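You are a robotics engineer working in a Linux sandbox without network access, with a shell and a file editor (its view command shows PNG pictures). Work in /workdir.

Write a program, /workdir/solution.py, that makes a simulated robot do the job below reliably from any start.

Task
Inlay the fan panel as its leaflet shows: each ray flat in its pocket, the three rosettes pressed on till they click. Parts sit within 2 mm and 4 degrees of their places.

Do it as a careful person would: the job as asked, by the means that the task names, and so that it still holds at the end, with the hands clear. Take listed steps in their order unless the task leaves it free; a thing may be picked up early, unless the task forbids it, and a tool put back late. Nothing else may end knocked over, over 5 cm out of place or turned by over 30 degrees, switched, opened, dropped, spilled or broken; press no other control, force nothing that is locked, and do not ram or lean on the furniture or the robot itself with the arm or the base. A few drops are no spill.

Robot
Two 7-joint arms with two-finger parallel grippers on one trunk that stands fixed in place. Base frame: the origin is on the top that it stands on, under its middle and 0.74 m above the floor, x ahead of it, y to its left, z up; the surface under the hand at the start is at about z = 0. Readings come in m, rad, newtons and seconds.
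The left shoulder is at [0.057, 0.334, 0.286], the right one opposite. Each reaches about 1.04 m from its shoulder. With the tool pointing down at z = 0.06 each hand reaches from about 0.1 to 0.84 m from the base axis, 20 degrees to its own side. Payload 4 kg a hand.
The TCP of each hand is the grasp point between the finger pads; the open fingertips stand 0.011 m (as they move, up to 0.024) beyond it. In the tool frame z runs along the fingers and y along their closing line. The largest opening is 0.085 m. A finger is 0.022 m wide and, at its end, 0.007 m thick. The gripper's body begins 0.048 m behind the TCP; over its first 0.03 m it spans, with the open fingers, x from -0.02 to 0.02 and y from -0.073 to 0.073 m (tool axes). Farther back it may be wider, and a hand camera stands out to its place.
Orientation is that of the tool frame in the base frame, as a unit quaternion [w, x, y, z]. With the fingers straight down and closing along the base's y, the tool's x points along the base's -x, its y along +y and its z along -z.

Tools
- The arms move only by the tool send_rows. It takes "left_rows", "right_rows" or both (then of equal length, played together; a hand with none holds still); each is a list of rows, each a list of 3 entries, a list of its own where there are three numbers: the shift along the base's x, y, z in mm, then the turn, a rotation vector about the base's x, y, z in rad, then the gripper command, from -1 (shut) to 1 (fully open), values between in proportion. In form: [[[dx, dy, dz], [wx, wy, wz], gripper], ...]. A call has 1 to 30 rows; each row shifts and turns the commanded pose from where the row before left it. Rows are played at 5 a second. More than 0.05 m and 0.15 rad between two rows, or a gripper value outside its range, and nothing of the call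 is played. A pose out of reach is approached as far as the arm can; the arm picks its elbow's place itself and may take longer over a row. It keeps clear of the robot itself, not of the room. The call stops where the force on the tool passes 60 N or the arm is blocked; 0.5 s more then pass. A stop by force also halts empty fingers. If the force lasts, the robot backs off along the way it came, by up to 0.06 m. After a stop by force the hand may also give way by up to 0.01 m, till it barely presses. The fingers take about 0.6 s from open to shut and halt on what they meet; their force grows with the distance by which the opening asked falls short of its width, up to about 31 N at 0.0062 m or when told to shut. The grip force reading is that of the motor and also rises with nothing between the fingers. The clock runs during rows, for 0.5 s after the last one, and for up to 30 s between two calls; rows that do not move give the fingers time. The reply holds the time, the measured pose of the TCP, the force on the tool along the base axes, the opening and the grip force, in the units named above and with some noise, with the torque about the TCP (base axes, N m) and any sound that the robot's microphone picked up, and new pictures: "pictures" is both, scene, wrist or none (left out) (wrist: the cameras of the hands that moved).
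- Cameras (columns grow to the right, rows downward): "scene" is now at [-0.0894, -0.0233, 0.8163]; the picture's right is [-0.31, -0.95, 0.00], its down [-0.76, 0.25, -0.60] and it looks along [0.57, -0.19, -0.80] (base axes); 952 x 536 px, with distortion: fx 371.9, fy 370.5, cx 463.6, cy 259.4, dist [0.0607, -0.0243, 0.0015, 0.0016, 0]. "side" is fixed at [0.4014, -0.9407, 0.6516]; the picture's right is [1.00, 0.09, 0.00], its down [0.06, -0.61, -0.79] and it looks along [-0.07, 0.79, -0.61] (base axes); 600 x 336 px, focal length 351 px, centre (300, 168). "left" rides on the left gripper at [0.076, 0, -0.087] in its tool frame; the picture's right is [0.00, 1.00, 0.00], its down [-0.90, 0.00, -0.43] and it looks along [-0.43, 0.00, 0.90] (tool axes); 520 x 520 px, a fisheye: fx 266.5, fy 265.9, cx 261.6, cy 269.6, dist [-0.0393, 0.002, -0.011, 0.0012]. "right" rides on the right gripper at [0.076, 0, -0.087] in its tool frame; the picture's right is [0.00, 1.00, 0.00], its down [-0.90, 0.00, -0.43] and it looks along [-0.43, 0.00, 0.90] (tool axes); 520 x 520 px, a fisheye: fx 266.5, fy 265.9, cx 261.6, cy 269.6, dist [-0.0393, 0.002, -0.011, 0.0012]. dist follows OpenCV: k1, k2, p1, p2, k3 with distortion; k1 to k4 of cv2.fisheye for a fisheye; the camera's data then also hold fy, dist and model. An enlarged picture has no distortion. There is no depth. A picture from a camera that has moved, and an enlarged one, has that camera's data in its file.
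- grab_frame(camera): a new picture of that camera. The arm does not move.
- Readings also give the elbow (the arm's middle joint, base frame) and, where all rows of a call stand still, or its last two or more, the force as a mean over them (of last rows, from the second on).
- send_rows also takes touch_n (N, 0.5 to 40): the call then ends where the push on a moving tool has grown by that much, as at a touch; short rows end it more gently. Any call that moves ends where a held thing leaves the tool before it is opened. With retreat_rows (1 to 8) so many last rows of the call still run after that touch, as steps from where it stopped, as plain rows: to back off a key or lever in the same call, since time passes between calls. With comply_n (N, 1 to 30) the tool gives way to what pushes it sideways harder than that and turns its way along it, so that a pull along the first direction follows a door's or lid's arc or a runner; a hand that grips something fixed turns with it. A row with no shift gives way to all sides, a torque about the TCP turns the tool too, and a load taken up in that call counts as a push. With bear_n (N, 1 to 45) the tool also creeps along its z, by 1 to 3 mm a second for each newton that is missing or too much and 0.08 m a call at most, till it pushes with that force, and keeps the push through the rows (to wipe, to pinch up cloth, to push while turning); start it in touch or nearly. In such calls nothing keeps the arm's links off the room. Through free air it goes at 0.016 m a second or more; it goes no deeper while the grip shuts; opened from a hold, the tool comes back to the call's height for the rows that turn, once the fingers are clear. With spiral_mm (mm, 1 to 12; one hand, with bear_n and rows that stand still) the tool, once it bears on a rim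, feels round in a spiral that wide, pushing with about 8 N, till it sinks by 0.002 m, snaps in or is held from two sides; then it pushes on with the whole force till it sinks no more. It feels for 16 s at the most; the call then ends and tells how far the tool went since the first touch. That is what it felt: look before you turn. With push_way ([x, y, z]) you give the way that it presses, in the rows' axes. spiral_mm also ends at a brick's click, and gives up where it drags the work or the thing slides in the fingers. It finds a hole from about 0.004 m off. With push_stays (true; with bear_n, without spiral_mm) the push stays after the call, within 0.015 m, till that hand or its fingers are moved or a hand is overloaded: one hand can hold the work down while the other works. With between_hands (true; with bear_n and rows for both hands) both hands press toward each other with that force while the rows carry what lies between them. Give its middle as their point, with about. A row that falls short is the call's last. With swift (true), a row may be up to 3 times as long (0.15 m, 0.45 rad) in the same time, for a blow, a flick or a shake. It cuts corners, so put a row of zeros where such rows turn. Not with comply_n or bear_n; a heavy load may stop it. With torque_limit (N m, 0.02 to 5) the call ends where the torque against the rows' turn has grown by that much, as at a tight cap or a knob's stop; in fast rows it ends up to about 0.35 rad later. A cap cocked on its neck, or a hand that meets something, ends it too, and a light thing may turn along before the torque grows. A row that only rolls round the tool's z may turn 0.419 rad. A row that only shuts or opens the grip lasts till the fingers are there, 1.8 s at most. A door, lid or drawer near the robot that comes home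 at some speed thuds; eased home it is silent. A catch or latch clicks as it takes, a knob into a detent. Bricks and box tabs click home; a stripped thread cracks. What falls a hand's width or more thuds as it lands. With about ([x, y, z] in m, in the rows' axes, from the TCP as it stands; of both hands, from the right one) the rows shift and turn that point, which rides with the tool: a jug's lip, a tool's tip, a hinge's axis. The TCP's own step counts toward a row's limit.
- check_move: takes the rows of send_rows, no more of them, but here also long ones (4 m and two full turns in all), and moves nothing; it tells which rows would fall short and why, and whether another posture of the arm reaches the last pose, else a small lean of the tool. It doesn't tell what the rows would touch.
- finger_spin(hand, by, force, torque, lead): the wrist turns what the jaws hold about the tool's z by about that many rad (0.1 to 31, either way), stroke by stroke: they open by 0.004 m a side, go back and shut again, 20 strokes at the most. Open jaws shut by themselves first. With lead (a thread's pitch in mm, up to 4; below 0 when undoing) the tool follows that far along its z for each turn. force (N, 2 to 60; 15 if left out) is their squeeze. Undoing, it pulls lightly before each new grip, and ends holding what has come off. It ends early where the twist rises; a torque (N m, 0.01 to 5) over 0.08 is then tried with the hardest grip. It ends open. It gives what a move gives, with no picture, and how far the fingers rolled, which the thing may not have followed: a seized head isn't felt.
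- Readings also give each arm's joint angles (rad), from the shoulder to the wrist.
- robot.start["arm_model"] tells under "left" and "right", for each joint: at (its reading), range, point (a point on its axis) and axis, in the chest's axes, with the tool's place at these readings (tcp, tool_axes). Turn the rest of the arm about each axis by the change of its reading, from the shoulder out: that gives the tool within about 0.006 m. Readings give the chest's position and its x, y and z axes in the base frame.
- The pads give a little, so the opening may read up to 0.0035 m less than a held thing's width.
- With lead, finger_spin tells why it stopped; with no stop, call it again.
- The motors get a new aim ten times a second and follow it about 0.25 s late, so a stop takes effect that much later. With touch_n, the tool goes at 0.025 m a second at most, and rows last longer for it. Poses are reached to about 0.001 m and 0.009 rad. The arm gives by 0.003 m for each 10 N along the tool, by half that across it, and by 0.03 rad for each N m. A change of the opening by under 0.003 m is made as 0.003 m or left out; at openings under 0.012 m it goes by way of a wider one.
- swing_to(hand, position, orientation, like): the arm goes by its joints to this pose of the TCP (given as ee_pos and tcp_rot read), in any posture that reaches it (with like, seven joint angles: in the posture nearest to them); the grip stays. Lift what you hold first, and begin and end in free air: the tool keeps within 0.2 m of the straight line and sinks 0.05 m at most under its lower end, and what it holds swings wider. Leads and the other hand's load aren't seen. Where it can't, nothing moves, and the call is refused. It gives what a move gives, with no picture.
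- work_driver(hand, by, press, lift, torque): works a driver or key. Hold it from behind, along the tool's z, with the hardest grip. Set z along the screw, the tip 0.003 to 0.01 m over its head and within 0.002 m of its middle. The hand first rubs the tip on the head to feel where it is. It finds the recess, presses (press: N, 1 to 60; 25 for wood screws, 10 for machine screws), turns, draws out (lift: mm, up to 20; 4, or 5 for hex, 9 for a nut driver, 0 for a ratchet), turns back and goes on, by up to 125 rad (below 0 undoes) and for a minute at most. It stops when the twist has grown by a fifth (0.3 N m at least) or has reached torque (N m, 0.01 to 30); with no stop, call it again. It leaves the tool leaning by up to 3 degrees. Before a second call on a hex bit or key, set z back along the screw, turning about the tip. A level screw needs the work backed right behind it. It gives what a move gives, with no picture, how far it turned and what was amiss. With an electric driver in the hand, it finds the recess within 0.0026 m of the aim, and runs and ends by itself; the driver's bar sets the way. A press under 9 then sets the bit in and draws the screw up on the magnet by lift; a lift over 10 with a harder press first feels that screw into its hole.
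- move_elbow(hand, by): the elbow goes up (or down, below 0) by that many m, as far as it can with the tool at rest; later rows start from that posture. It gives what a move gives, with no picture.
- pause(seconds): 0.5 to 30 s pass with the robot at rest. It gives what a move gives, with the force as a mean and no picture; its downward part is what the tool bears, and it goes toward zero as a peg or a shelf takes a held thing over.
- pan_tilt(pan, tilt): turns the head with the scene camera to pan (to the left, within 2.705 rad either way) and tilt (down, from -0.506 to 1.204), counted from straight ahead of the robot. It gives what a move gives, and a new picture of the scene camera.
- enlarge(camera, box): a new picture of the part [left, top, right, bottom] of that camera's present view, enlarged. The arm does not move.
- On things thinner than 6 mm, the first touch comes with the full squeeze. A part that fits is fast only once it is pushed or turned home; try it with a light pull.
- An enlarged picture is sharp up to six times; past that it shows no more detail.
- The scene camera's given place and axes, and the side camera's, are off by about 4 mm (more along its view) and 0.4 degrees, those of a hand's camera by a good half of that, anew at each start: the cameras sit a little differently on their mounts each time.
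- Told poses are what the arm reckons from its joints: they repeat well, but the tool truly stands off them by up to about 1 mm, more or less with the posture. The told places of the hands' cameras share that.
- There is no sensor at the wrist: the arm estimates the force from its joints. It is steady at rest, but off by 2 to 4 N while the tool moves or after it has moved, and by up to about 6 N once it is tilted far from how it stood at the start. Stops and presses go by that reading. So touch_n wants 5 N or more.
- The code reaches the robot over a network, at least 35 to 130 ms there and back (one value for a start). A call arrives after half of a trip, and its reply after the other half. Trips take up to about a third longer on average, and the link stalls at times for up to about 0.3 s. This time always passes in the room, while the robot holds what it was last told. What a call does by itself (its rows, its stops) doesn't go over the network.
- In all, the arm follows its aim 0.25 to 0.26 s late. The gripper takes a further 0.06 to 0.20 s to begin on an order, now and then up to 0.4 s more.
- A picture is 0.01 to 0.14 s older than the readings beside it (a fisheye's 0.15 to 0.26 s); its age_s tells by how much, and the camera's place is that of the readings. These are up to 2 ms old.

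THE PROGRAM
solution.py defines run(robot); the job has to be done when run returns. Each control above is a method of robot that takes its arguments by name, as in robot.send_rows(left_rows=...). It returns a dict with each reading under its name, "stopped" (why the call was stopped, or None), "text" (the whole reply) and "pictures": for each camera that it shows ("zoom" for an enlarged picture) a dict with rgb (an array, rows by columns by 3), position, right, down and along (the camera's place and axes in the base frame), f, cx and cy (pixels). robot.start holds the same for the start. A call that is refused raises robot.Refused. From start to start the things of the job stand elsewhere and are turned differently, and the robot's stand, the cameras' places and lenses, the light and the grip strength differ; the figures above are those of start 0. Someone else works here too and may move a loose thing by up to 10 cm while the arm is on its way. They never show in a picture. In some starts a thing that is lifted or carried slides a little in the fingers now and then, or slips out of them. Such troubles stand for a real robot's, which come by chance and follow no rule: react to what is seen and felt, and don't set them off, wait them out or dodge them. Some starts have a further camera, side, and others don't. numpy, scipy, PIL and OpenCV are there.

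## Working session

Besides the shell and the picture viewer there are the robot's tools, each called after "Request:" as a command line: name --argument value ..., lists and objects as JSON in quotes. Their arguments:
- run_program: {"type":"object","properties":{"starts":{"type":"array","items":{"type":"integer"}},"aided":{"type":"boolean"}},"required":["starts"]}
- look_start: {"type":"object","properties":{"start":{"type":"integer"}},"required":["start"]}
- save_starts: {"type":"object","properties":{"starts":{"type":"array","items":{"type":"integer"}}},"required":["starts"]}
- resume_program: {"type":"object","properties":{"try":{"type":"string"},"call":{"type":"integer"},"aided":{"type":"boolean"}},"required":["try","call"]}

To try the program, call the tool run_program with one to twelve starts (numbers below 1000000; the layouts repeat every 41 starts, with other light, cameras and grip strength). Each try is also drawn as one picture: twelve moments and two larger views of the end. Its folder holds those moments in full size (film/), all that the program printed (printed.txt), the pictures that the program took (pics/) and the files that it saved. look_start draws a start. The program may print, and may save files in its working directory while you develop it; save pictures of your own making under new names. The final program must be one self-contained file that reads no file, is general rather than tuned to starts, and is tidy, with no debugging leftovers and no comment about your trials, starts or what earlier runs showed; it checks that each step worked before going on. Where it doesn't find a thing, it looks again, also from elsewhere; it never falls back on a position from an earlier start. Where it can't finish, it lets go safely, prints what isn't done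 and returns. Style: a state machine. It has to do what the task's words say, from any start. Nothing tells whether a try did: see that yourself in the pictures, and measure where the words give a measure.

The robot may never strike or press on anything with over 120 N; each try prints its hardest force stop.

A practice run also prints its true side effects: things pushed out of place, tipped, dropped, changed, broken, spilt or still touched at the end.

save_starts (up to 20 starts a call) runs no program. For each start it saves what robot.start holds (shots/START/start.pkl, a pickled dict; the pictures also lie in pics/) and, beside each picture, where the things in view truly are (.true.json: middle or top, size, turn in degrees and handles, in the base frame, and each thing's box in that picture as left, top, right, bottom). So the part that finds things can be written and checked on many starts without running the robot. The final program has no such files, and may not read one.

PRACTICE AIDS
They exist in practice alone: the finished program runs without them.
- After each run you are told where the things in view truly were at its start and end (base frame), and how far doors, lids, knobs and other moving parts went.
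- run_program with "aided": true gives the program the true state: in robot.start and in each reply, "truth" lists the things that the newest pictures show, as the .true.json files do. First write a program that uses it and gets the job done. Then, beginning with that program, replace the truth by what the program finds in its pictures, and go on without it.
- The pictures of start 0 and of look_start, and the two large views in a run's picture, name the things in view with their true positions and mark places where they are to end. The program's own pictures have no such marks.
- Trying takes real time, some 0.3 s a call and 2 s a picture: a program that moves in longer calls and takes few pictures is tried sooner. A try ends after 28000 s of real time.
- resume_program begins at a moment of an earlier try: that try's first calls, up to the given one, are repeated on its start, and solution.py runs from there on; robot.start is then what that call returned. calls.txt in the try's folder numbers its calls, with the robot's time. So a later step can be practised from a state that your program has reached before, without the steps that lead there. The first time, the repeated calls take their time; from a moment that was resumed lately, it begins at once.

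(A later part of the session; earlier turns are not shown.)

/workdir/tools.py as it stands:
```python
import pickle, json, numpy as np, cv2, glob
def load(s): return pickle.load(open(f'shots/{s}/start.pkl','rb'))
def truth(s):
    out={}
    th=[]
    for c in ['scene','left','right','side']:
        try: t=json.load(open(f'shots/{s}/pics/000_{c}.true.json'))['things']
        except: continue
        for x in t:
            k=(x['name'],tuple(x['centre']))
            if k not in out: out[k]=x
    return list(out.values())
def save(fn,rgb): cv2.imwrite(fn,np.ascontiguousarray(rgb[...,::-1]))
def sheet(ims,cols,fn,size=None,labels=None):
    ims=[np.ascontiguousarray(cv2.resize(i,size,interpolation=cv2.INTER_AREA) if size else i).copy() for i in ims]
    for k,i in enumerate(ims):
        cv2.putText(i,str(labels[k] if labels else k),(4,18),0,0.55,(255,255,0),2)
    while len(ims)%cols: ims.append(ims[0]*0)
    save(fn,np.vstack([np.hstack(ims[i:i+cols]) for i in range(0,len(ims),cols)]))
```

Request:
run_program --starts '[0]'

```text
start 0: the program ran to its end; ended at 181 s after 117 calls; force stops 0; side effects: none; picture: runs/007_start0/film.png
truly, at the start (base frame, m): fan panel middle [0.322, -0.054, 0.021], turned -87.0 degrees; walnut ray middle [0.355, 0.24, 0.021], turned -90.0 degrees; lime ray middle [0.245, -0.333, 0.021], turned 90.0 degrees; cherry ray middle [0.216, 0.217, 0.021], turned -108.0 degrees; lime ray middle [0.415, 0.24, 0.021], turned 90.0 degrees; walnut ray middle [0.528, -0.365, 0.018], turned -157.0 degrees; lime ray middle [0.408, -0.493, 0.021], turned 58.0 degrees; cherry ray middle [0.315, -0.333, 0.021], turned -90.0 degrees; lime ray middle [0.295, 0.24, 0.021], turned 90.0 degrees; walnut ray middle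 [0.475, 0.24, 0.021], turned -90.0 degrees; large rosette middle [0.201, -0.472, 0.02], turned 111.0 degrees; small rosette middle [0.255, 0.36, 0.02], turned -90.0 degrees; small rosette middle [0.381, 0.357, 0.02], turned 141.0 degrees; fan panel leaflet middle [0.62, -0.05, 0.133], turned -90.0 degrees; ray board middle [0.355, 0.285, 0.005], turned -90.0 degrees; duster middle [0.557, 0.492, 0.018], its own corners [[0.616, 0.549, 0.003], [0.659, 0.472, 0.007], [0.42, 0.44, 0.001], [0.588, 0.565, 0.009]], 31% lying open
truly, at the end (base frame, m): fan panel middle [0.322, -0.054, 0.021], turned -87.0 degrees; walnut ray middle [0.355, 0.24, 0.021], turned -90.0 degrees; lime ray middle [0.245, -0.333, 0.021], turned 90.0 degrees; cherry ray middle [0.216, 0.217, 0.021], turned -108.0 degrees; lime ray middle [0.414, 0.24, 0.021], turned 90.0 degrees; walnut ray middle [0.528, -0.365, 0.018], turned -157.0 degrees; lime ray middle [0.408, -0.493, 0.021], turned 58.0 degrees; cherry ray middle [0.315, -0.333, 0.021], turned -90.0 degrees; lime ray middle [0.295, 0.24, 0.021], turned 90.0 degrees; walnut ray middle [0.475, 0.24, 0.021], turned -90.0 degrees; large rosette middle [0.201, -0.472, 0.02], turned 111.0 degrees; small rosette middle [0.255, 0.36, 0.02], turned -90.0 degrees; small rosette middle [0.38, 0.358, 0.02], turned 141.0 degrees; ray board middle [0.355, 0.285, 0.005], turned -90.0 degrees; orange t-shirt middle [0.291, 0.527, 0.043], its own corners (two of the hem, then the upper outer ends) [[0.3, 0.433, 0.004], [0.274, 0.537, 0.002], [0.419, 0.447, 0.011], [0.225, 0.462, 0.001]], the middle of its top edge [0.324, 0.637, 0.004], 12% lying open; duster middle [0.557, 0.492, 0.018], its own corners [[0.616, 0.549, 0.003], [0.659, 0.472, 0.007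], [0.42, 0.44, 0.001], [0.588, 0.565, 0.009]], 31% lying open

left go [0.4  0.35 0.25] 0 err mm [-1.1  2.3 -2. ] rot [0.006 0.    0.002] q7 2.875 F [ 0.  -1.  -0.3] w 0.038
right go [ 0.362 -0.054  0.25 ] 0.0 err mm [0.1 0.2 0. ] rot [-0.002 -0.002 -0.004] q7 2.119 F [ 0.6 -1.3  0.4] w 0.0853
right go [ 0.322 -0.094  0.25 ] -1.571 err mm [ 0.  -0.3 -0.2] rot [ 0.     -0.0028 -0.    ] q7 0.733 F [ 1.3 -0.9  0.6] w 0.0853
right go [ 0.322 -0.054  0.25 ] -3.142 err mm [ 0.1 -0.4 -0.4] rot [-0.002 -0.004  0.002] q7 -0.873 F [ 2.2 -0.1  3. ] w 0.0853
right go [ 0.322 -0.014  0.25 ] -4.712 err mm [0.3 0.3 0.2] rot [ 0.0014 -0.0014  0.0014] q7 -2.436 F [ 0.8 -1.3  0.3] w 0.0853
right go [ 0.36  -0.052  0.08 ] -4.712 err mm [-0.2  0.3 -0.2] rot [ 0.     -0.0028  0.0028] q7 -2.276 F [-0.2 -1.4  0.8] w 0.0853
right go [ 0.36  -0.052  0.08 ] -3.142 err mm [0.2 0.1 0.2] rot [-0.002 -0.     0.004] q7 -1.079 F [ 0.2 -0.3  0.4] w 0.0853
right go [ 0.36  -0.102  0.1  ] -1.571 err mm [ 0.1  0.7 -0.6] rot [ 0.0014 -0.0014 -0.0028] q7 0.246 F [ 0.1 -0.4  2.1] w 0.0853
right go [ 0.36  -0.032  0.07 ] -1.571 err mm [-0.2  1.1 -0.5] rot [ 0.0014 -0.0014 -0.0028] q7 0.103 F [0.8 0.2 2.2] w 0.0853
right go [ 0.36  -0.052  0.08 ] 0.0 err mm [-0.4  1.6  0. ] rot [ 0.    -0.002  0.   ] q7 1.464 F [ 1.6 -0.8  1. ] w 0.0853
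right go [ 0.255 -0.058  0.08 ] -4.712 err mm [ 1.8 -0.3 -0.2] rot [ 0.0028  0.     -0.    ] q7 -2.442 F [1.3 0.1 1.1] w 0.0853
right go [ 0.255 -0.058  0.08 ] -3.142 err mm [1. 0. 0.] rot [-0.002 -0.002 -0.006] q7 -1.299 F [ 2.1 -1.   1.5] w 0.0853
right go [ 0.255 -0.108  0.1  ] -1.571 err mm [ 1.4  0.2 -0.7] rot [ 0.     -0.0028 -0.0057] q7 0.012 F [ 2.3 -1.3  1.1] w 0.0853
right go [ 0.255 -0.038  0.07 ] -1.571 err mm [ 0.9  0.1 -0.4] rot [-0.0014 -0.0014 -0.0057] q7 -0.168 F [ 0.6 -1.1  2. ] w 0.0853
right go [ 0.255 -0.058  0.08 ] 0.0 err mm [ 1.7  0.8 -0.5] rot [ 0.002  0.    -0.006] q7 1.152 F [1.7 1.1 2.4] w 0.0853
right go [0.24 0.1  0.08] -4.712 err mm [ 1.7  1.9 -0.4] rot [ 0.      0.     -0.0071] q7 -2.681 F [ 0.5 -0.2  1.4] w 0.0853
right go [0.24 0.1  0.08] -3.142 err mm [ 1.8  2.3 -0.1] rot [-0.002 -0.004 -0.006] q7 -1.449 F [ 0.6 -1.1  1.5] w 0.0853
right go [0.24 0.05 0.1 ] -1.571 err mm [ 1.5  3.  -0.8] rot [ 0.0014 -0.0014 -0.0113] q7 -0.162 F [ 1.5 -1.   2.1] w 0.0853
right go [0.24 0.12 0.07] -1.571 err mm [ 1.5  3.  -0.9] rot [ 0.      0.     -0.0057] q7 -0.195 F [-0.3 -1.1  1.6] w 0.0853
right go [0.24 0.1  0.08] 0.0 err mm [ 1.6  2.8 -0.1] rot [ 0.004  0.    -0.008] q7 1.152 F [1.2 1.2 1. ] w 0.0853
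```

```bash
cd /workdir; sed -n '19,48p' runs/007_start0/printed.txt | cut -c1-130 | sed -n '1,4p;11,18p'; python3 -c "
from tools import *
L=pickle.load(open('runs/007_start0/log.pkl','rb'))
print([(i,x['tag']) for i,x in enumerate(L)])
k=[10,11,12,14,17,18,19,22,23,24,32,38]
sheet([L[i]['pic']['rgb'] for i in k],4,'tmp/a.png',labels=k,size=(420,420))
k=[20,21,25,26,27]
sheet([L[i]['pic']['rgb'] for i in k],3,'tmp/b.png',labels=k,size=(634,358))
"
```

```text
left go [0.381 0.357 0.1  ] 0 err mm [0.7 1.2 0. ] rot [ 0.    -0.004  0.004] q7 2.405 F [1.2 0.5 0.9] w 0.0387
left go [0.381 0.357 0.042] 0 err mm [0.3 0.8 0.7] rot [ 0.    -0.002  0.002] q7 2.227 F [2.1 1.1 1.1] w 0.0387
left go [0.381 0.357 0.042] 0 err mm [0.3 0.9 0.7] rot [ 0.    -0.002  0.004] q7 2.227 F [2.1 1.1 1.1] w 0.0187
left go [0.381 0.357 0.072] 0 err mm [0.8 0.3 0.5] rot [ 0.    -0.002  0.004] q7 2.325 F [ 3.3 -0.5  0.1] w 0.0187
left go [0.381 0.357 0.043] 0 err mm [-0.8  0.7 -0.7] rot [ 0.002 -0.004  0.004] q7 2.391 F [-1.4  0.6  0.4] w 0.0387
left go [0.381 0.357 0.1  ] 0 err mm [-0.4  1.4 -1.1] rot [ 0.002 -0.004  0.004] q7 2.562 F [ 1.6  2.1 -0.4] w 0.0387
left go [0.415 0.255 0.1  ] 1.571 err mm [-0.6  2.  -1.2] rot [ 0.0014 -0.0042 -0.0002] q7 1.075 F [0.7 0.5 0.2] w 0.0387
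left go [0.415 0.255 0.042] 1.571 err mm [-0.4  2.5 -1.3] rot [ 0.0014 -0.0014  0.0026] q7 0.998 F [0.3 0.7 0.9] w 0.0387
left go [0.415 0.255 0.042] 1.571 err mm [0.2 1.8 2. ] rot [ 0.     -0.0028 -0.003 ] q7 1.005 F [ 1.4 -1.1  8.6] w 0.0192
left go [0.415 0.255 0.072] 1.571 err mm [-0.9  1.8 -1. ] rot [-0.0014 -0.0042 -0.003 ] q7 1.038 F [-1.3 -0.1  0.2] w 0.0192
left go [0.33 0.12 0.3 ] 1.571 err mm [-0.4  2.  -0.7] rot [ 0.      0.     -0.0002] q7 0.833 F [ 1.3  0.2 -0.1] w 0.0192
left go [0.22 0.05 0.36] 1.57 err mm [-0.1  2.3 -0.5] rot [0.0044 0.0028 0.0039] q7 0.675 F [ 0.7 -1.1  0.7] w 0.0192
[(0, 'ray'), (1, 'ray'), (2, 'ray'), (3, 'ray'), (4, 'ray'), (5, 'ray'), (6, 'ray'), (7, 'ray'), (8, 'ray'), (9, 'ray'), (10, 'small'), (11, 'small'), (12, 'small'), (13, 'small'), (14, 'small'), (15, 'small'), (16, 'small'), (17, 'smallopen'), (18, 'smallshut'), (19, 'smalllift'), (20, 'smallshow'), (21, 'smallshow'), (22, 'rayopen'), (23, 'rayshut'), (24, 'raylift'), (25, 'rayshow'), (26, 'rayshow'), (27, 'rayshow'), (28, 'panel'), (29, 'panel'), (30, 'panel'), (31, 'panel'), (32, 'pocket'), (33, 'pocket'), (34, 'pocket'), (35, 'pocket'), (36, 'pocket'), (37, 'hub'), (38, 'hub'), (39, 'hub'), (40, 'hub'), (41, 'hub'), (42, 'peg'), (43, 'peg'), (44, 'peg'), (45, 'peg'), (46, 'peg')]
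```

View /workdir/tmp/a.png

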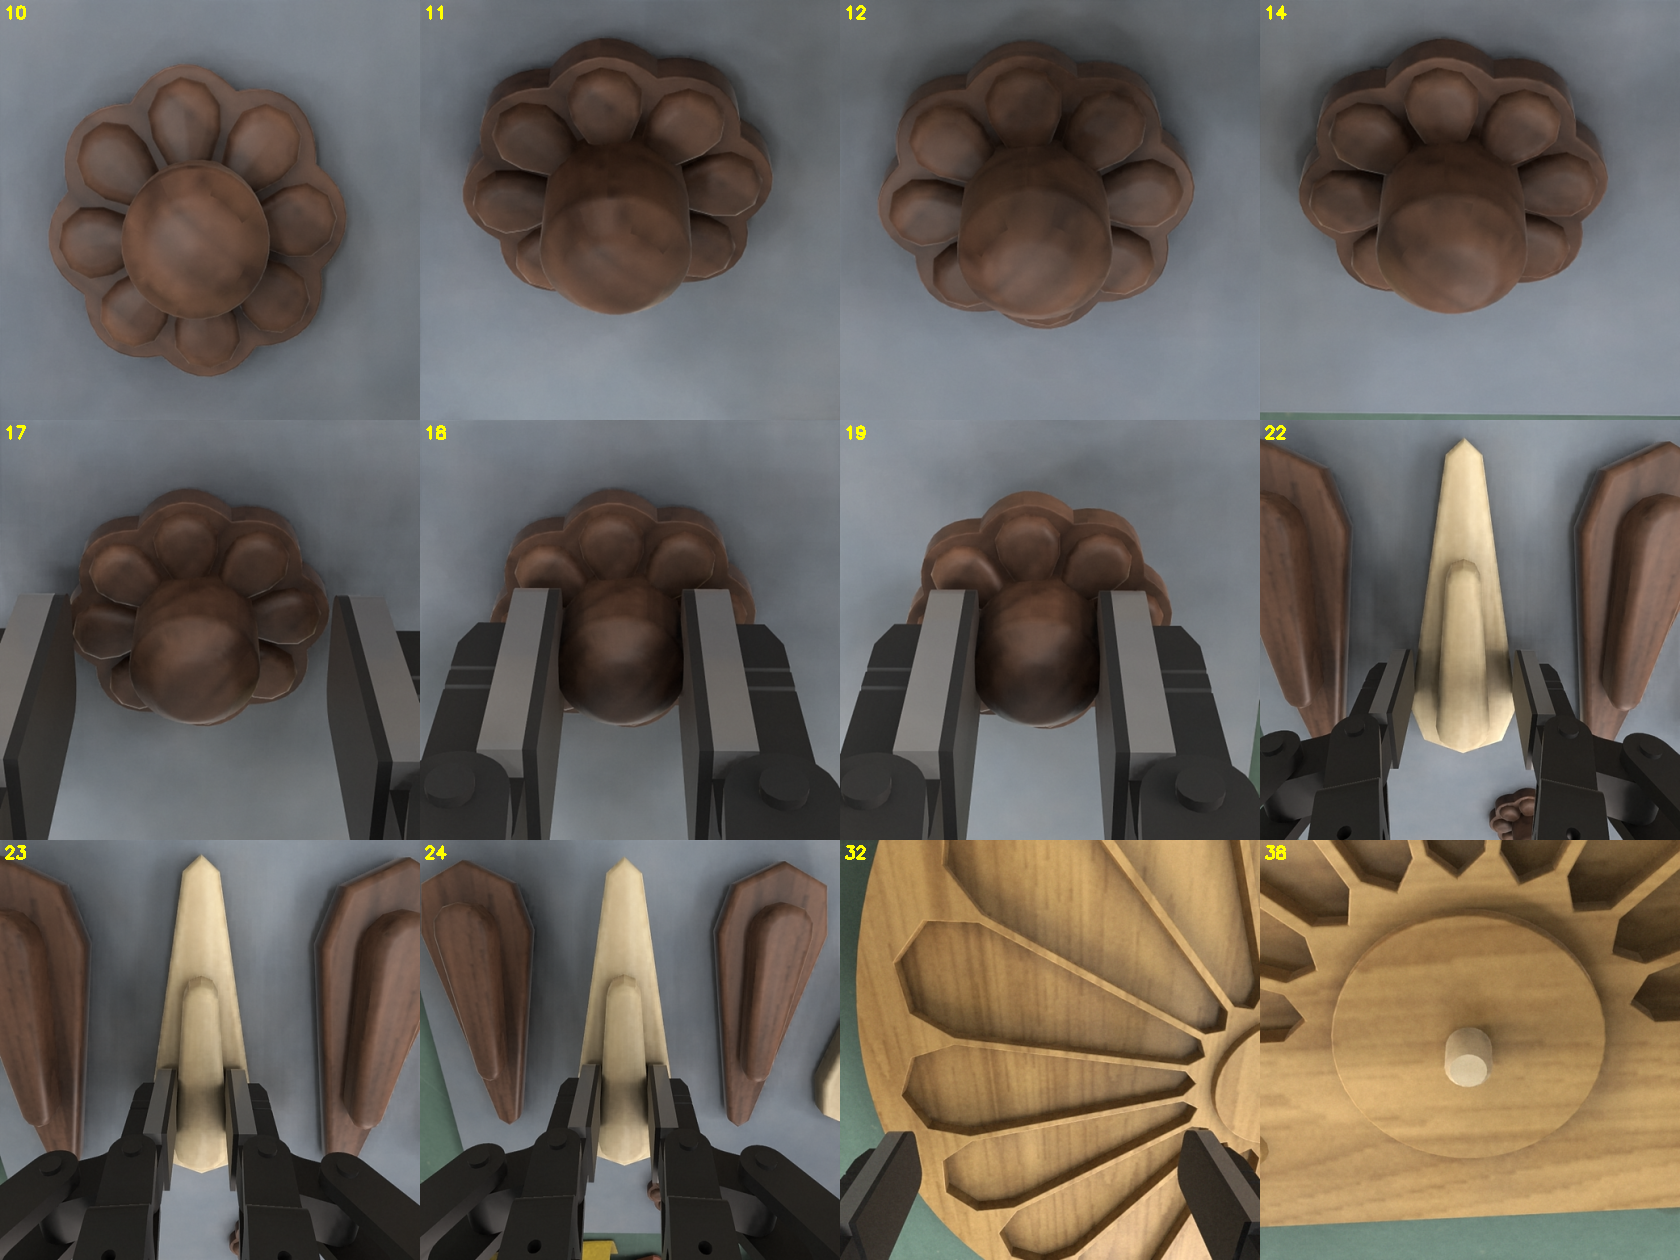

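View /workdir/tmp/b.png

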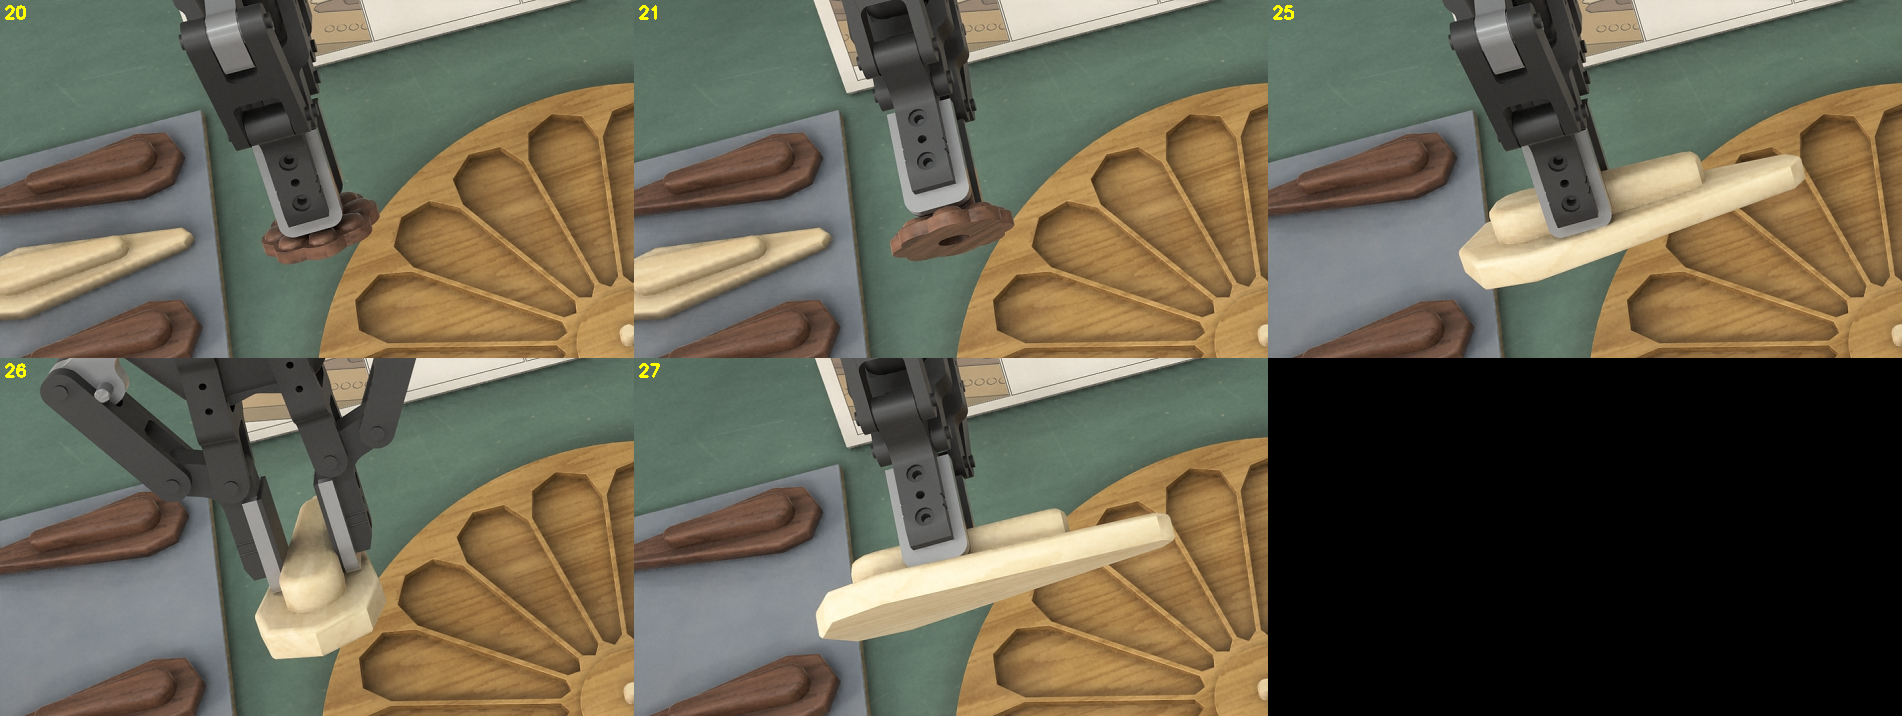

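```bash
cd /workdir; cat >> tools.py <<'E'
def rect(pic,c,yaw,z,xr,yr,s,grid=10):
    a=np.radians(yaw); u,v=np.meshgrid(np.arange(xr[0],xr[1],1/s),np.arange(yr[1],yr[0],-1/s))
    P=np.stack([c[0]+u*np.cos(a)-v*np.sin(a),c[1]+u*np.sin(a)+v*np.cos(a),0*u+z],-1)
    q=(P-pic['position']*1000)@np.array([pic['right'],pic['down'],pic['along']]).T
    im=cv2.remap(pic['rgb'],(q[...,0]/q[...,2]*pic['f']+pic['cx']).astype('f'),(q[...,1]/q[...,2]*pic['f']+pic['cy']).astype('f'),cv2.INTER_CUBIC)
    if grid:
        for x in range(int(np.ceil(xr[0]/grid))*grid,int(xr[1]),grid):
            for y in range(int(np.ceil(yr[0]/grid))*grid,int(yr[1]),grid):
                cv2.circle(im,(int((x-xr[0])*s),int((yr[1]-y)*s)),2 if x%50==0 and y%50==0 else 1,(0,255,255) if x and y else (255,0,0),-1)
    return im
E
python3 -c "
from tools import *
L=pickle.load(open('runs/007_start0/log.pkl','rb'))
a=rect(L[28]['pic'],[253,-58],-87,28,(-200,200),(-60,200),4)
b=rect(L[0]['pic'],[415,240],90,20,(-70,70),(-28,28),5.72)[:320,:800]
c=rect(L[4]['pic'],[415,240],90,31,(-70,70),(-28,28),5.72)[:320,:800]
print(a.shape,b.shape, L[28]['pic']['position'],L[0]['pic']['position'],L[4]['pic']['position'])
save('tmp/a.png',np.vstack([a,np.hstack([b,c])]))
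"
```

```text
(1040, 1600, 3) (320, 800, 3) [ 0.2864 -0.0526  0.3365] [0.408  0.239  0.1767] [0.4143 0.2341 0.1769]
```

View /workdir/tmp/a.png

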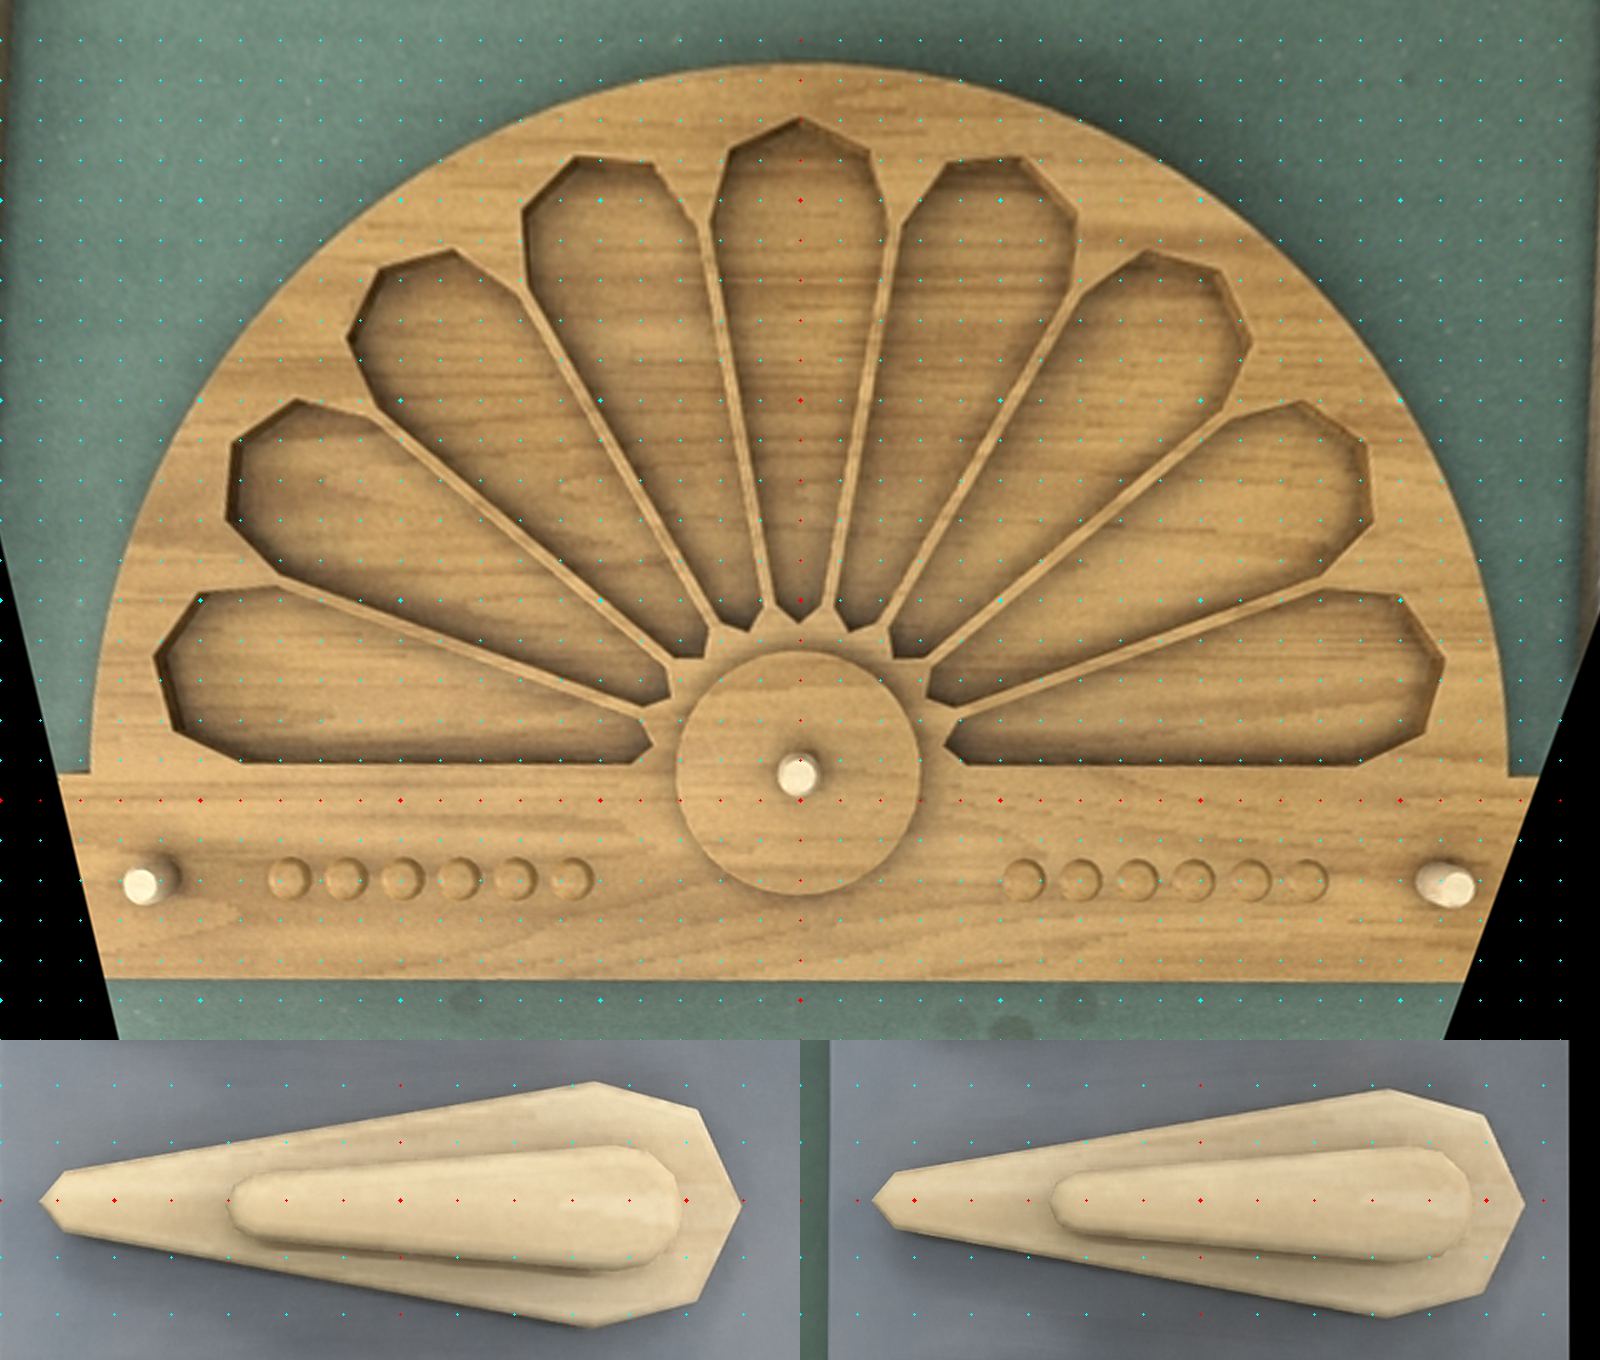

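```bash
cd /workdir; cat > dev/geo.py <<'E'
import sys; sys.path.insert(0,'/workdir')
from tools import *
from scipy.spatial.transform import Rotation as Rot
from scipy.optimize import least_squares
def pose(t=(0,0,0),r=(0,0,0)):
    T=np.eye(4); T[:3,:3]=Rot.from_rotvec(r).as_matrix(); T[:3,3]=t; return T
def ap(T,P): return P@T[:3,:3].T+T[:3,3]
inv=np.linalg.inv
OPP=np.array([[.3,.5,.2],[1.2,-1.2,0],[0.5,.5,-1.]],'f')
class View:
    def __init__(s,pic):
        s.rgb=pic['rgb']; s.f=pic['f']; s.c=np.array([pic['cx'],pic['cy']]); s.T=np.eye(4)
        s.T[:3,:3]=Rot.from_matrix(np.array([pic['right'],pic['down'],pic['along']]).T).as_matrix(); s.T[:3,3]=np.array(pic['position'])*1000
        s.F=cv2.GaussianBlur(s.rgb.astype('f')@OPP.T,(0,0),0.8)
    def px(s,Q): return Q[...,:2]/Q[...,2:]*s.f+s.c
    def search(s,u,n,L,pol=None):
        t=np.stack([-n[:,1],n[:,0]],1); k=np.arange(-L-1,L+1.01,0.5)
        g=(u[:,None,None]+k[None,:,None,None]*n[:,None,None]+np.array([-2,-1,0,1,2])[None,None,:,None]*t[:,None,None]).astype('f').reshape(len(u),-1,2)
        p=cv2.remap(s.F,g[...,0],g[...,1],cv2.INTER_CUBIC,borderMode=cv2.BORDER_REPLICATE).reshape(len(u),len(k),5,3).mean(2)
        d=p[:,2:]-p[:,:-2]; m=np.linalg.norm(d,axis=2); k=k[1:-1]
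        if pol is not None: m=np.where(pol[:,None]!=0,np.maximum(d[...,0]*pol[:,None],0),m)
        pk=np.zeros_like(m); pk[:,1:-1]=(m[:,1:-1]>=m[:,2:])*(m[:,1:-1]>m[:,:-2])*m[:,1:-1]*np.exp(-.5*(k[1:-1]/L)**2)
        j=pk.argmax(1).clip(1,len(k)-2); i=np.arange(len(u)); a,b,c=m[i,j-1],m[i,j],m[i,j+1]
        return k[j]+0.25*(a-c)/np.minimum(a-2*b+c,-1e-6),pk[i,j]
def inside(hull,u,m):
    a=hull; b=np.roll(hull,-1,0); e=b-a; n=np.stack([e[:,1],-e[:,0]],1); n/=np.linalg.norm(n,axis=1,keepdims=True)+1e-9
    return (((u[:,None]-a)*n).sum(2)<m).all(1)
def sil(v,C,solids,inner):
    """samples (solid,i,j,t)"""
    U=[v.px(ap(C,V)) for V in solids]; H=[cv2.convexHull(u.astype('f'),returnPoints=False)[:,0] for u in U]; out=[]
    for k,(u,h) in enumerate(zip(U,H)):
        S=[]
        for i,j in zip(h,np.roll(h,-1)):
            l=np.linalg.norm(u[i]-u[j]); n=max(1,int(l/6))
            if l<1: continue
            if k in inner and min(solids[k][i,2],solids[k][j,2])<=solids[k][:,2].min()+.01: continue
            S+=[(k,i,j,(a+.5)/n) for a in range(n)]
        if not S: continue
        S=np.array(S); p=u[S[:,1].astype(int)]*(1-S[:,3:])+u[S[:,2].astype(int)]*S[:,3:]; ok=np.ones(len(S),bool)
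        if k not in inner:
            for m in range(len(U)):
                if m!=k: ok&=~inside(U[m][H[m]],p,1.0)
        out.append(S[ok])
    return np.vstack(out)
def pts(solids,S):
    off=np.cumsum([0]+[len(x) for x in solids]); V=np.vstack(solids); o=off[S[:,0].astype(int)]
    A,B=V[o+S[:,1].astype(int)],V[o+S[:,2].astype(int)]
    return A*(1-S[:,3:4])+B*S[:,3:4],B-A
def mirror(h): h=np.array(h,float); return np.vstack([h,(h[::-1]*[1,-1])[np.abs(h[::-1,1])>1e-9]])
def inset(P,d):
    e=np.roll(P,-1,0)-P; n=np.stack([-e[:,1],e[:,0]],1); n/=np.linalg.norm(n,axis=1,keepdims=True)
    n*=np.sign(((P.mean(0)-P)*n).sum()); m=np.roll(n,1,0)
    return P+d*(n+m)/(1+(n*m).sum(1,keepdims=True))
def z3(P,z): return np.c_[P,np.full(len(P),z)]
def circ(x,y,r,n=24,a0=0): a=a0+np.arange(n)*2*np.pi/n; return np.stack([x+r*np.cos(a),y+r*np.sin(a)],1)
def bundle(views,model,P,free,T0,sampler,Ls,dof=6,fix0=None,fixw=1.,draw=None,mask=None,prior=0.05,vs=(0.3,0.002)):
    """free geometry, object pose, camera fix, per view wobble"""
    nv=len(views); x=np.r_[[P[k] for k in free],np.zeros(6),np.zeros(6) if fix0 is None else fix0,np.zeros(6*nv)]; x0=x.copy(); nf=len(free)
    def un(x):
        Q=dict(P); Q.update(zip(free,x[:nf])); T=T0@pose(x[nf:nf+3],x[nf+3:nf+6]/100); X=pose(x[nf+6:nf+9],x[nf+9:nf+12]/100)
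        return Q,T,[inv(v.T@X@pose(w[:3],w[3:]/100))@T for v,w in zip(views,x[nf+12:].reshape(-1,6))]
    W=np.r_[np.full(nf,prior),[.01,.01,30,30,30,.01],np.array([.3,.3,.3,3,3,3])*fixw,np.tile([1/vs[0]]*3+[.01/vs[1]]*3,nv)]
    for L in Ls:
        Q,T,Cs=un(x); M=model(Q); obs=[]
        for v,C in zip(views,Cs):
            S,pol=sampler(v,C,M); p,t=pts(M,S); u=v.px(ap(C,p)); d=v.px(ap(C,p+t*.01))-u; d/=np.linalg.norm(d,axis=1,keepdims=True); n=np.stack([d[:,1],-d[:,0]],1)
            h,w=v.rgb.shape[:2]; ok=(u[:,0]>5)&(u[:,1]>5)&(u[:,0]<w-5)&(u[:,1]<h-5)&(ap(C,p)[:,2]>20)
            if mask: ok&=mask(v,u)
            S,u,n=S[ok],u[ok],n[ok]; o,m=v.search(u,n,L,None if pol is None else pol[ok]); ok=m>1.5
            obs.append((S[ok],u[ok]+o[ok,None]*n[ok],n[ok],np.minimum(m[ok]/8,1)))
        def res(x):
            Q,T,Cs=un(x); M=model(Q); r=np.concatenate([((v.px(ap(C,pts(M,S)[0]))-e)*n).sum(1) for v,C,(S,e,n,w) in zip(views,Cs,obs)])
            return r
        w0=np.concatenate([o[3] for o in obs])
        for it in range(3):
            r=res(x); J=np.stack([(res(x+np.eye(len(x))[i]*1e-3)-r)/1e-3 for i in range(len(x))],1); w=w0/(1+(r/max(.5,L/4))**2)*.3
            A=J.T@(J*w[:,None])+np.diag(W**2); x=x-np.linalg.solve(A,J.T@(r*w)+W**2*(x-x0))
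    Q,T,Cs=un(x); r=res(x); sd=np.sqrt(np.diag(inv(A)))
    print('n',len(r),'med',np.median(abs(r)).round(3),{k:(round(float(Q[k]),2),round(float(e),2)) for k,e in zip(free,sd)})
    print('pose',T[:3,3].round(2),np.degrees(Rot.from_matrix(T[:3,:3]).as_rotvec()).round(2),'fix',x[nf+6:nf+12].round(2),'wobble',x[nf+12:].reshape(-1,6).std(0).round(2))
    if draw:
        ims=[]; M=model(Q)
        for v,C,(S,e,n,w) in zip(views,Cs,obs):
            im=v.rgb.copy(); u=v.px(ap(C,pts(M,S)[0]))
            for a,b,c in zip(u,e,n): cv2.circle(im,tuple((a*8).astype(int)),8,(0,255,0) if abs((a-b)@c)<.8 else (255,0,0),-1,cv2.LINE_AA,3)
            ims.append(im)
        sheet([ims[i] for i in draw],min(4,len(draw)),'tmp/a.png',size=(450,450))
    return Q,T,x[nf+6:nf+12]
E
cat > dev/gpanel.py <<'E'
from geo import *
L=pickle.load(open('runs/007_start0/log.pkl','rb'))
views=[View(L[i]['pic']) for i in range(28,47)]
def fing(v,u):
    q=np.c_[(u-v.c)/v.f,np.ones(len(u))]; return ~((q[:,1]>0.2)&(abs(q[:,0])>0.3)|(q[:,1]>0.6))
P=dict(H=26,r0=38,r1=42.7,w1=6.8,r2=139,w2=22.3,r3=156.3,w3=17.8,r4=165.4,R=178.5,back=52,half=184,hub=30,hubz=30,pegx=156,pegy=-26,pegr=4,pegz=38,cpegz=42,D=7,a0=10,da=20,pegr2=4.6,pegc=1.5)
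def model(p):
    o=mirror([(p['r0'],0),(p['r1'],p['w1']),(p['r2'],p['w2']),(p['r3'],p['w3']),(p['r4'],0)]); M=[]
    for z in (p['H'],p['H']-p['D']):
      for k in range(9): M.append(ap(pose(r=(0,0,np.radians(p['a0']+k*p['da']))),z3(o,z)))
    a=np.linspace(0,np.pi,61); M.append(z3(np.vstack([np.stack([np.cos(a),np.sin(a)],1)*p['R'],[(-p['half'],0),(-p['half'],-p['back']),(p['half'],-p['back']),(p['half'],0)]]),p['H']))
    M.append(z3(circ(0,0,p['hub'],48),p['hubz']))
    for x,y,z in [(0,0,p['cpegz']),(p['pegx'],p['pegy'],p['pegz']),(-p['pegx'],p['pegy'],p['pegz'])]:
        M.append(np.vstack([z3(circ(x,y,p['pegr'],12),z),z3(circ(x,y,p['pegr2'],12),z-p['pegc']),z3(circ(x,y,p['pegr2'],12),z-9)]))
    return M
floor=False
def sampler(v,C,M):
    S=[];pol=[]; cam=inv(C)[:3,3]
    for k,V in enumerate(M[:20]):
        for i in range(len(V)):
            j=(i+1)%len(V); n=max(1,int(np.linalg.norm(V[i]-V[j])/4))
            if 9<=k<18:
                e=V[j]-V[i]; nn=np.array([e[1],-e[0],0])/np.linalg.norm(e)
                if not floor or (cam-V[i])@nn/(cam-V[i])[2]<0.35: continue
            S+=[(k,i,j,(a+.5)/n) for a in range(n)]; pol+=[-1 if k<9 else 0]*n
    S=np.array(S); 
    if floor:
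      for k in (20,21,22):
        if ap(C,M[k])[:,2].min()<20: continue
        s=sil(v,C,[M[k]],[0]); s[:,0]=k; S=np.vstack([S,s]); pol+=[0]*len(s)
    pol=np.array(pol)
    return S,-pol
T0=pose((258.7,-57,0),(0,0,np.radians(-87)))
fr='H r0 r1 w1 r2 w2 r3 w3 r4 R back hub hubz'.split()
P,T,fx=bundle(views[:4],model,P,fr,T0,sampler,[6,4,2],mask=fing)
P,T,fx=bundle(views,model,P,fr,T,sampler,[8,5,3,2],fix0=fx,mask=fing)
floor=True
P,T,fx=bundle(views,model,P,fr+'D a0 da half pegx pegy pegr pegz cpegz pegr2'.split(),T,sampler,[6,4,3,2],fix0=fx,mask=fing,draw=[0,4,10,15])
E
cd dev; time python3 -c "
import os; os.chdir('/workdir'); import sys; sys.path.insert(0,'dev'); import gpanel"
```

```text
n 3402 med 0.067 {'H': (29.97, 3.29), 'r0': (36.4, 12.81), 'r1': (41.51, 15.13), 'w1': (5.85, 2.66), 'r2': (136.23, 0.47), 'w2': (22.5, 0.09), 'r3': (154.67, 0.35), 'w3': (17.42, 0.21), 'r4': (162.85, 0.34), 'R': (175.98, 0.32), 'back': (51.92, 0.12), 'hub': (29.82, 0.12), 'hubz': (34.64, 3.33)}
pose [261.23 -56.26   0.  ] [ -0.    -0.   -87.09] fix [ 0.22 -0.01  0.26 -0.25  0.1   0.05] wobble [0.01 0.   0.06 0.07 0.05 0.01]
n 6238 med 0.085 {'H': (30.14, 3.24), 'r0': (36.39, 12.88), 'r1': (41.49, 15.06), 'w1': (5.86, 2.65), 'r2': (136.19, 0.2), 'w2': (22.52, 0.04), 'r3': (154.71, 0.12), 'w3': (17.49, 0.1), 'r4': (162.89, 0.12), 'R': (175.98, 0.06), 'back': (51.95, 0.06), 'hub': (29.91, 0.04), 'hubz': (34.71, 3.24)}
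pose [260.98 -56.14   0.  ] [-1.000e-02 -1.000e-02 -8.718e+01] fix [-0.03 -0.22  0.03 -0.29  0.09  0.18] wobble [0.07 0.07 0.11 0.06 0.05 0.04]
n 7214 med 0.095 {'H': (30.34, 3.17), 'r0': (36.5, 13.11), 'r1': (41.27, 14.86), 'w1': (5.82, 2.61), 'r2': (136.12, 0.22), 'w2': (22.51, 0.04), 'r3': (154.61, 0.17), 'w3': (17.49, 0.1), 'r4': (162.8, 0.17), 'R': (175.85, 0.15), 'back': (51.89, 0.08), 'hub': (29.89, 0.04), 'hubz': (34.88, 3.17), 'D': (6.68, 0.08), 'a0': (10.03, 0.05), 'da': (19.99, 0.01), 'half': (183.85, 0.16), 'pegx': (157.03, 0.19), 'pegy': (-26.69, 0.14), 'pegr': (3.98, 0.25), 'pegz': (39.72, 3.19), 'cpegz': (45.07, 3.19), 'pegr2': (4.3, 0.11)}
pose [260.97 -56.12   0.  ] [-1.000e-02 -2.000e-02 -8.719e+01] fix [-0.04 -0.2   0.02 -0.32  0.09  0.18] wobble [0.06 0.07 0.11 0.06 0.05 0.04]
real	0m14.637s
user	0m17.690s
sys	0m0.343s
```

View /workdir/tmp/a.png

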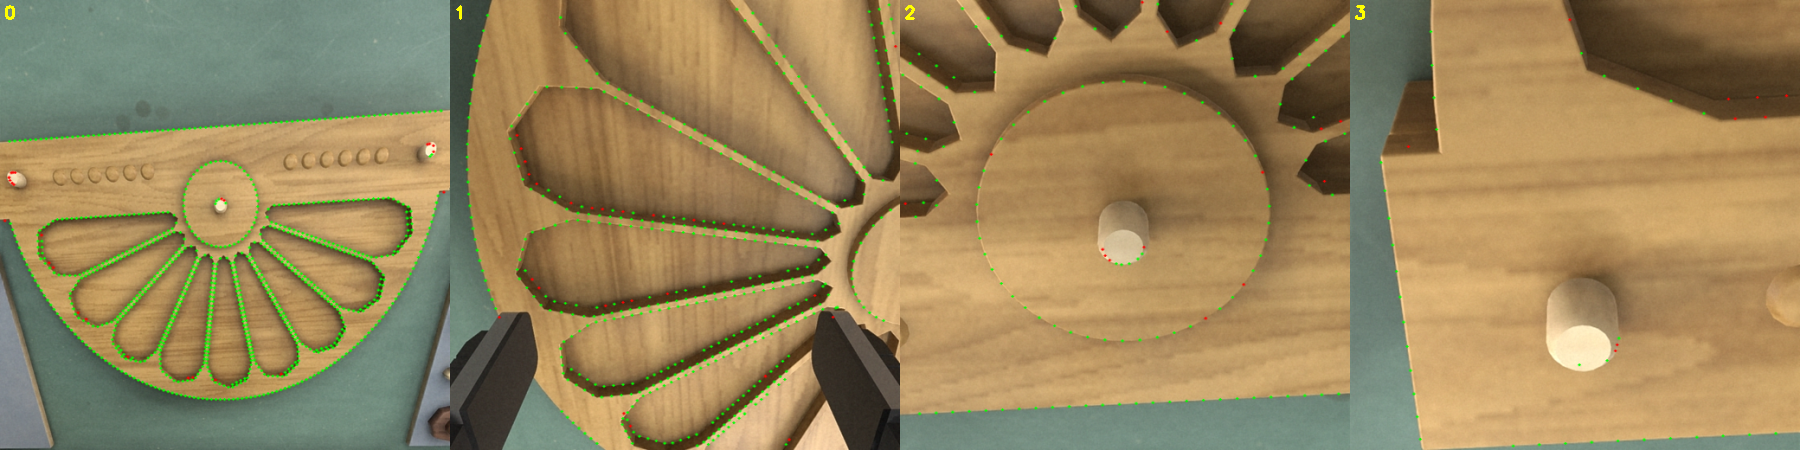

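```bash
cd /workdir; sed -i "s|n=max(1,int(np.linalg.norm(V\[i\]-V\[j\])/4))|n=max(4 if k<9 else 1,int(np.linalg.norm(V[i]-V[j])/4))|; s|P=dict(H=26,r0=38,r1=42.7,w1=6.8,r2=139,w2=22.3,r3=156.3,w3=17.8,r4=165.4,R=178.5,back=52,half=184,hub=30,hubz=30,pegx=156,pegy=-26,pegr=4,pegz=38,cpegz=42|P=dict(H=27,r0=37,r1=42,w1=6.,r2=136,w2=22.3,r3=154.6,w3=17.5,r4=163,R=176,back=52,half=184,hub=30,hubz=32,pegx=157,pegy=-26.5,pegr=4,pegz=37,cpegz=42|; s|fr='H r0|fr='r0|; s|258.7,-57|261,-56|; s|n=max(1,int(l/6))|n=max(1,int(l/6))|" dev/gpanel.py
sed -i "s|z3(circ(x,y,p\['pegr2'\],12),z-9)|z3(circ(x,y,p['pegr2'],12),z-8),z3(circ(x,y,p['pegr2'],12),z-9)|; s|pegr=4,|pegr=3.9,|; s|pegr2=4.6,pegc=1.5|pegr2=4.6,pegc=2.5|; s|pegr2'.split|pegr2 pegc'.split|" dev/gpanel.py
PYTHONPATH=dev python3 dev/gpanel.py | tail -2
cat > dev/gray.py <<'E'
from geo import *
L=pickle.load(open('runs/007_start0/log.pkl','rb'))
views=[View(L[i]['pic']) for i in range(0,10)]
def fing(v,u):
    q=np.c_[(u-v.c)/v.f,np.ones(len(u))]; return ~((q[:,1]>0.2)&(abs(q[:,0])>0.3)|(q[:,1]>0.6))
P=dict(r0=37.5,r1=42,w1=5.4,r2=136,w2=21.9,r3=154.5,w3=17,r4=162.5,zb=3,ib=1.0,zt=10,it=1.5,top=12,ax=77,ar=6,bx=141,br=10.5,rz=20,ri=2.5,rt=23,rib=0)
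def model(p):
    o=mirror([(p['r0'],0),(p['r1'],p['w1']),(p['r2'],p['w2']),(p['r3'],p['w3']),(p['r4'],0)])-[100,0]
    plate=np.vstack([z3(inset(o,p['ib']),0),z3(o,p['zb']),z3(o,p['zt']),z3(inset(o,p['it']),p['top'])])
    ridge=np.vstack([z3(circ(p[x]-100,0,p[r]-d,12),z) for x,r in(('ax','ar'),('bx','br')) for z,d in((p['top'],0),(p['top']+1,0),(p['rz'],p['rib']),(p['rt'],p['ri']))])
    return [plate,ridge]
def sampler(v,C,M): return sil(v,C,M,[1]),None
T0=pose((415,240,9),(0,0,np.radians(90)))
P,T,fx=bundle(views,model,P,[],T0,sampler,[16,10,6],mask=fing)
fr='r1 w1 r2 w2 r3 w3 r4 zb ib zt it ax ar bx br rz ri rib'.split()
P,T,fx=bundle(views,model,P,fr,T,sampler,[6,4,3,3,2,2],fix0=fx,mask=fing,draw=[0,1,2,3,5,6,7,9],prior=0.5)
E
PYTHONPATH=dev python3 dev/gray.py
```

```text
Traceback (most recent call last):
  File "/workdir/dev/gpanel.py", line 1, in <module>
    from geo import *
  File "/workdir/dev/geo.py", line 2, in <module>
    from tools import *
  File "/workdir/tools.py", line 1, in <module>
    import pickle, json, numpy as np, cv2, glob
ModuleNotFoundError: No module named 'cv2'
Traceback (most recent call last):
  File "/workdir/dev/gray.py", line 1, in <module>
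    from geo import *
  File "/workdir/dev/geo.py", line 2, in <module>
    from tools import *
  File "/workdir/tools.py", line 1, in <module>
    import pickle, json, numpy as np, cv2, glob
ModuleNotFoundError: No module named 'cv2'
```

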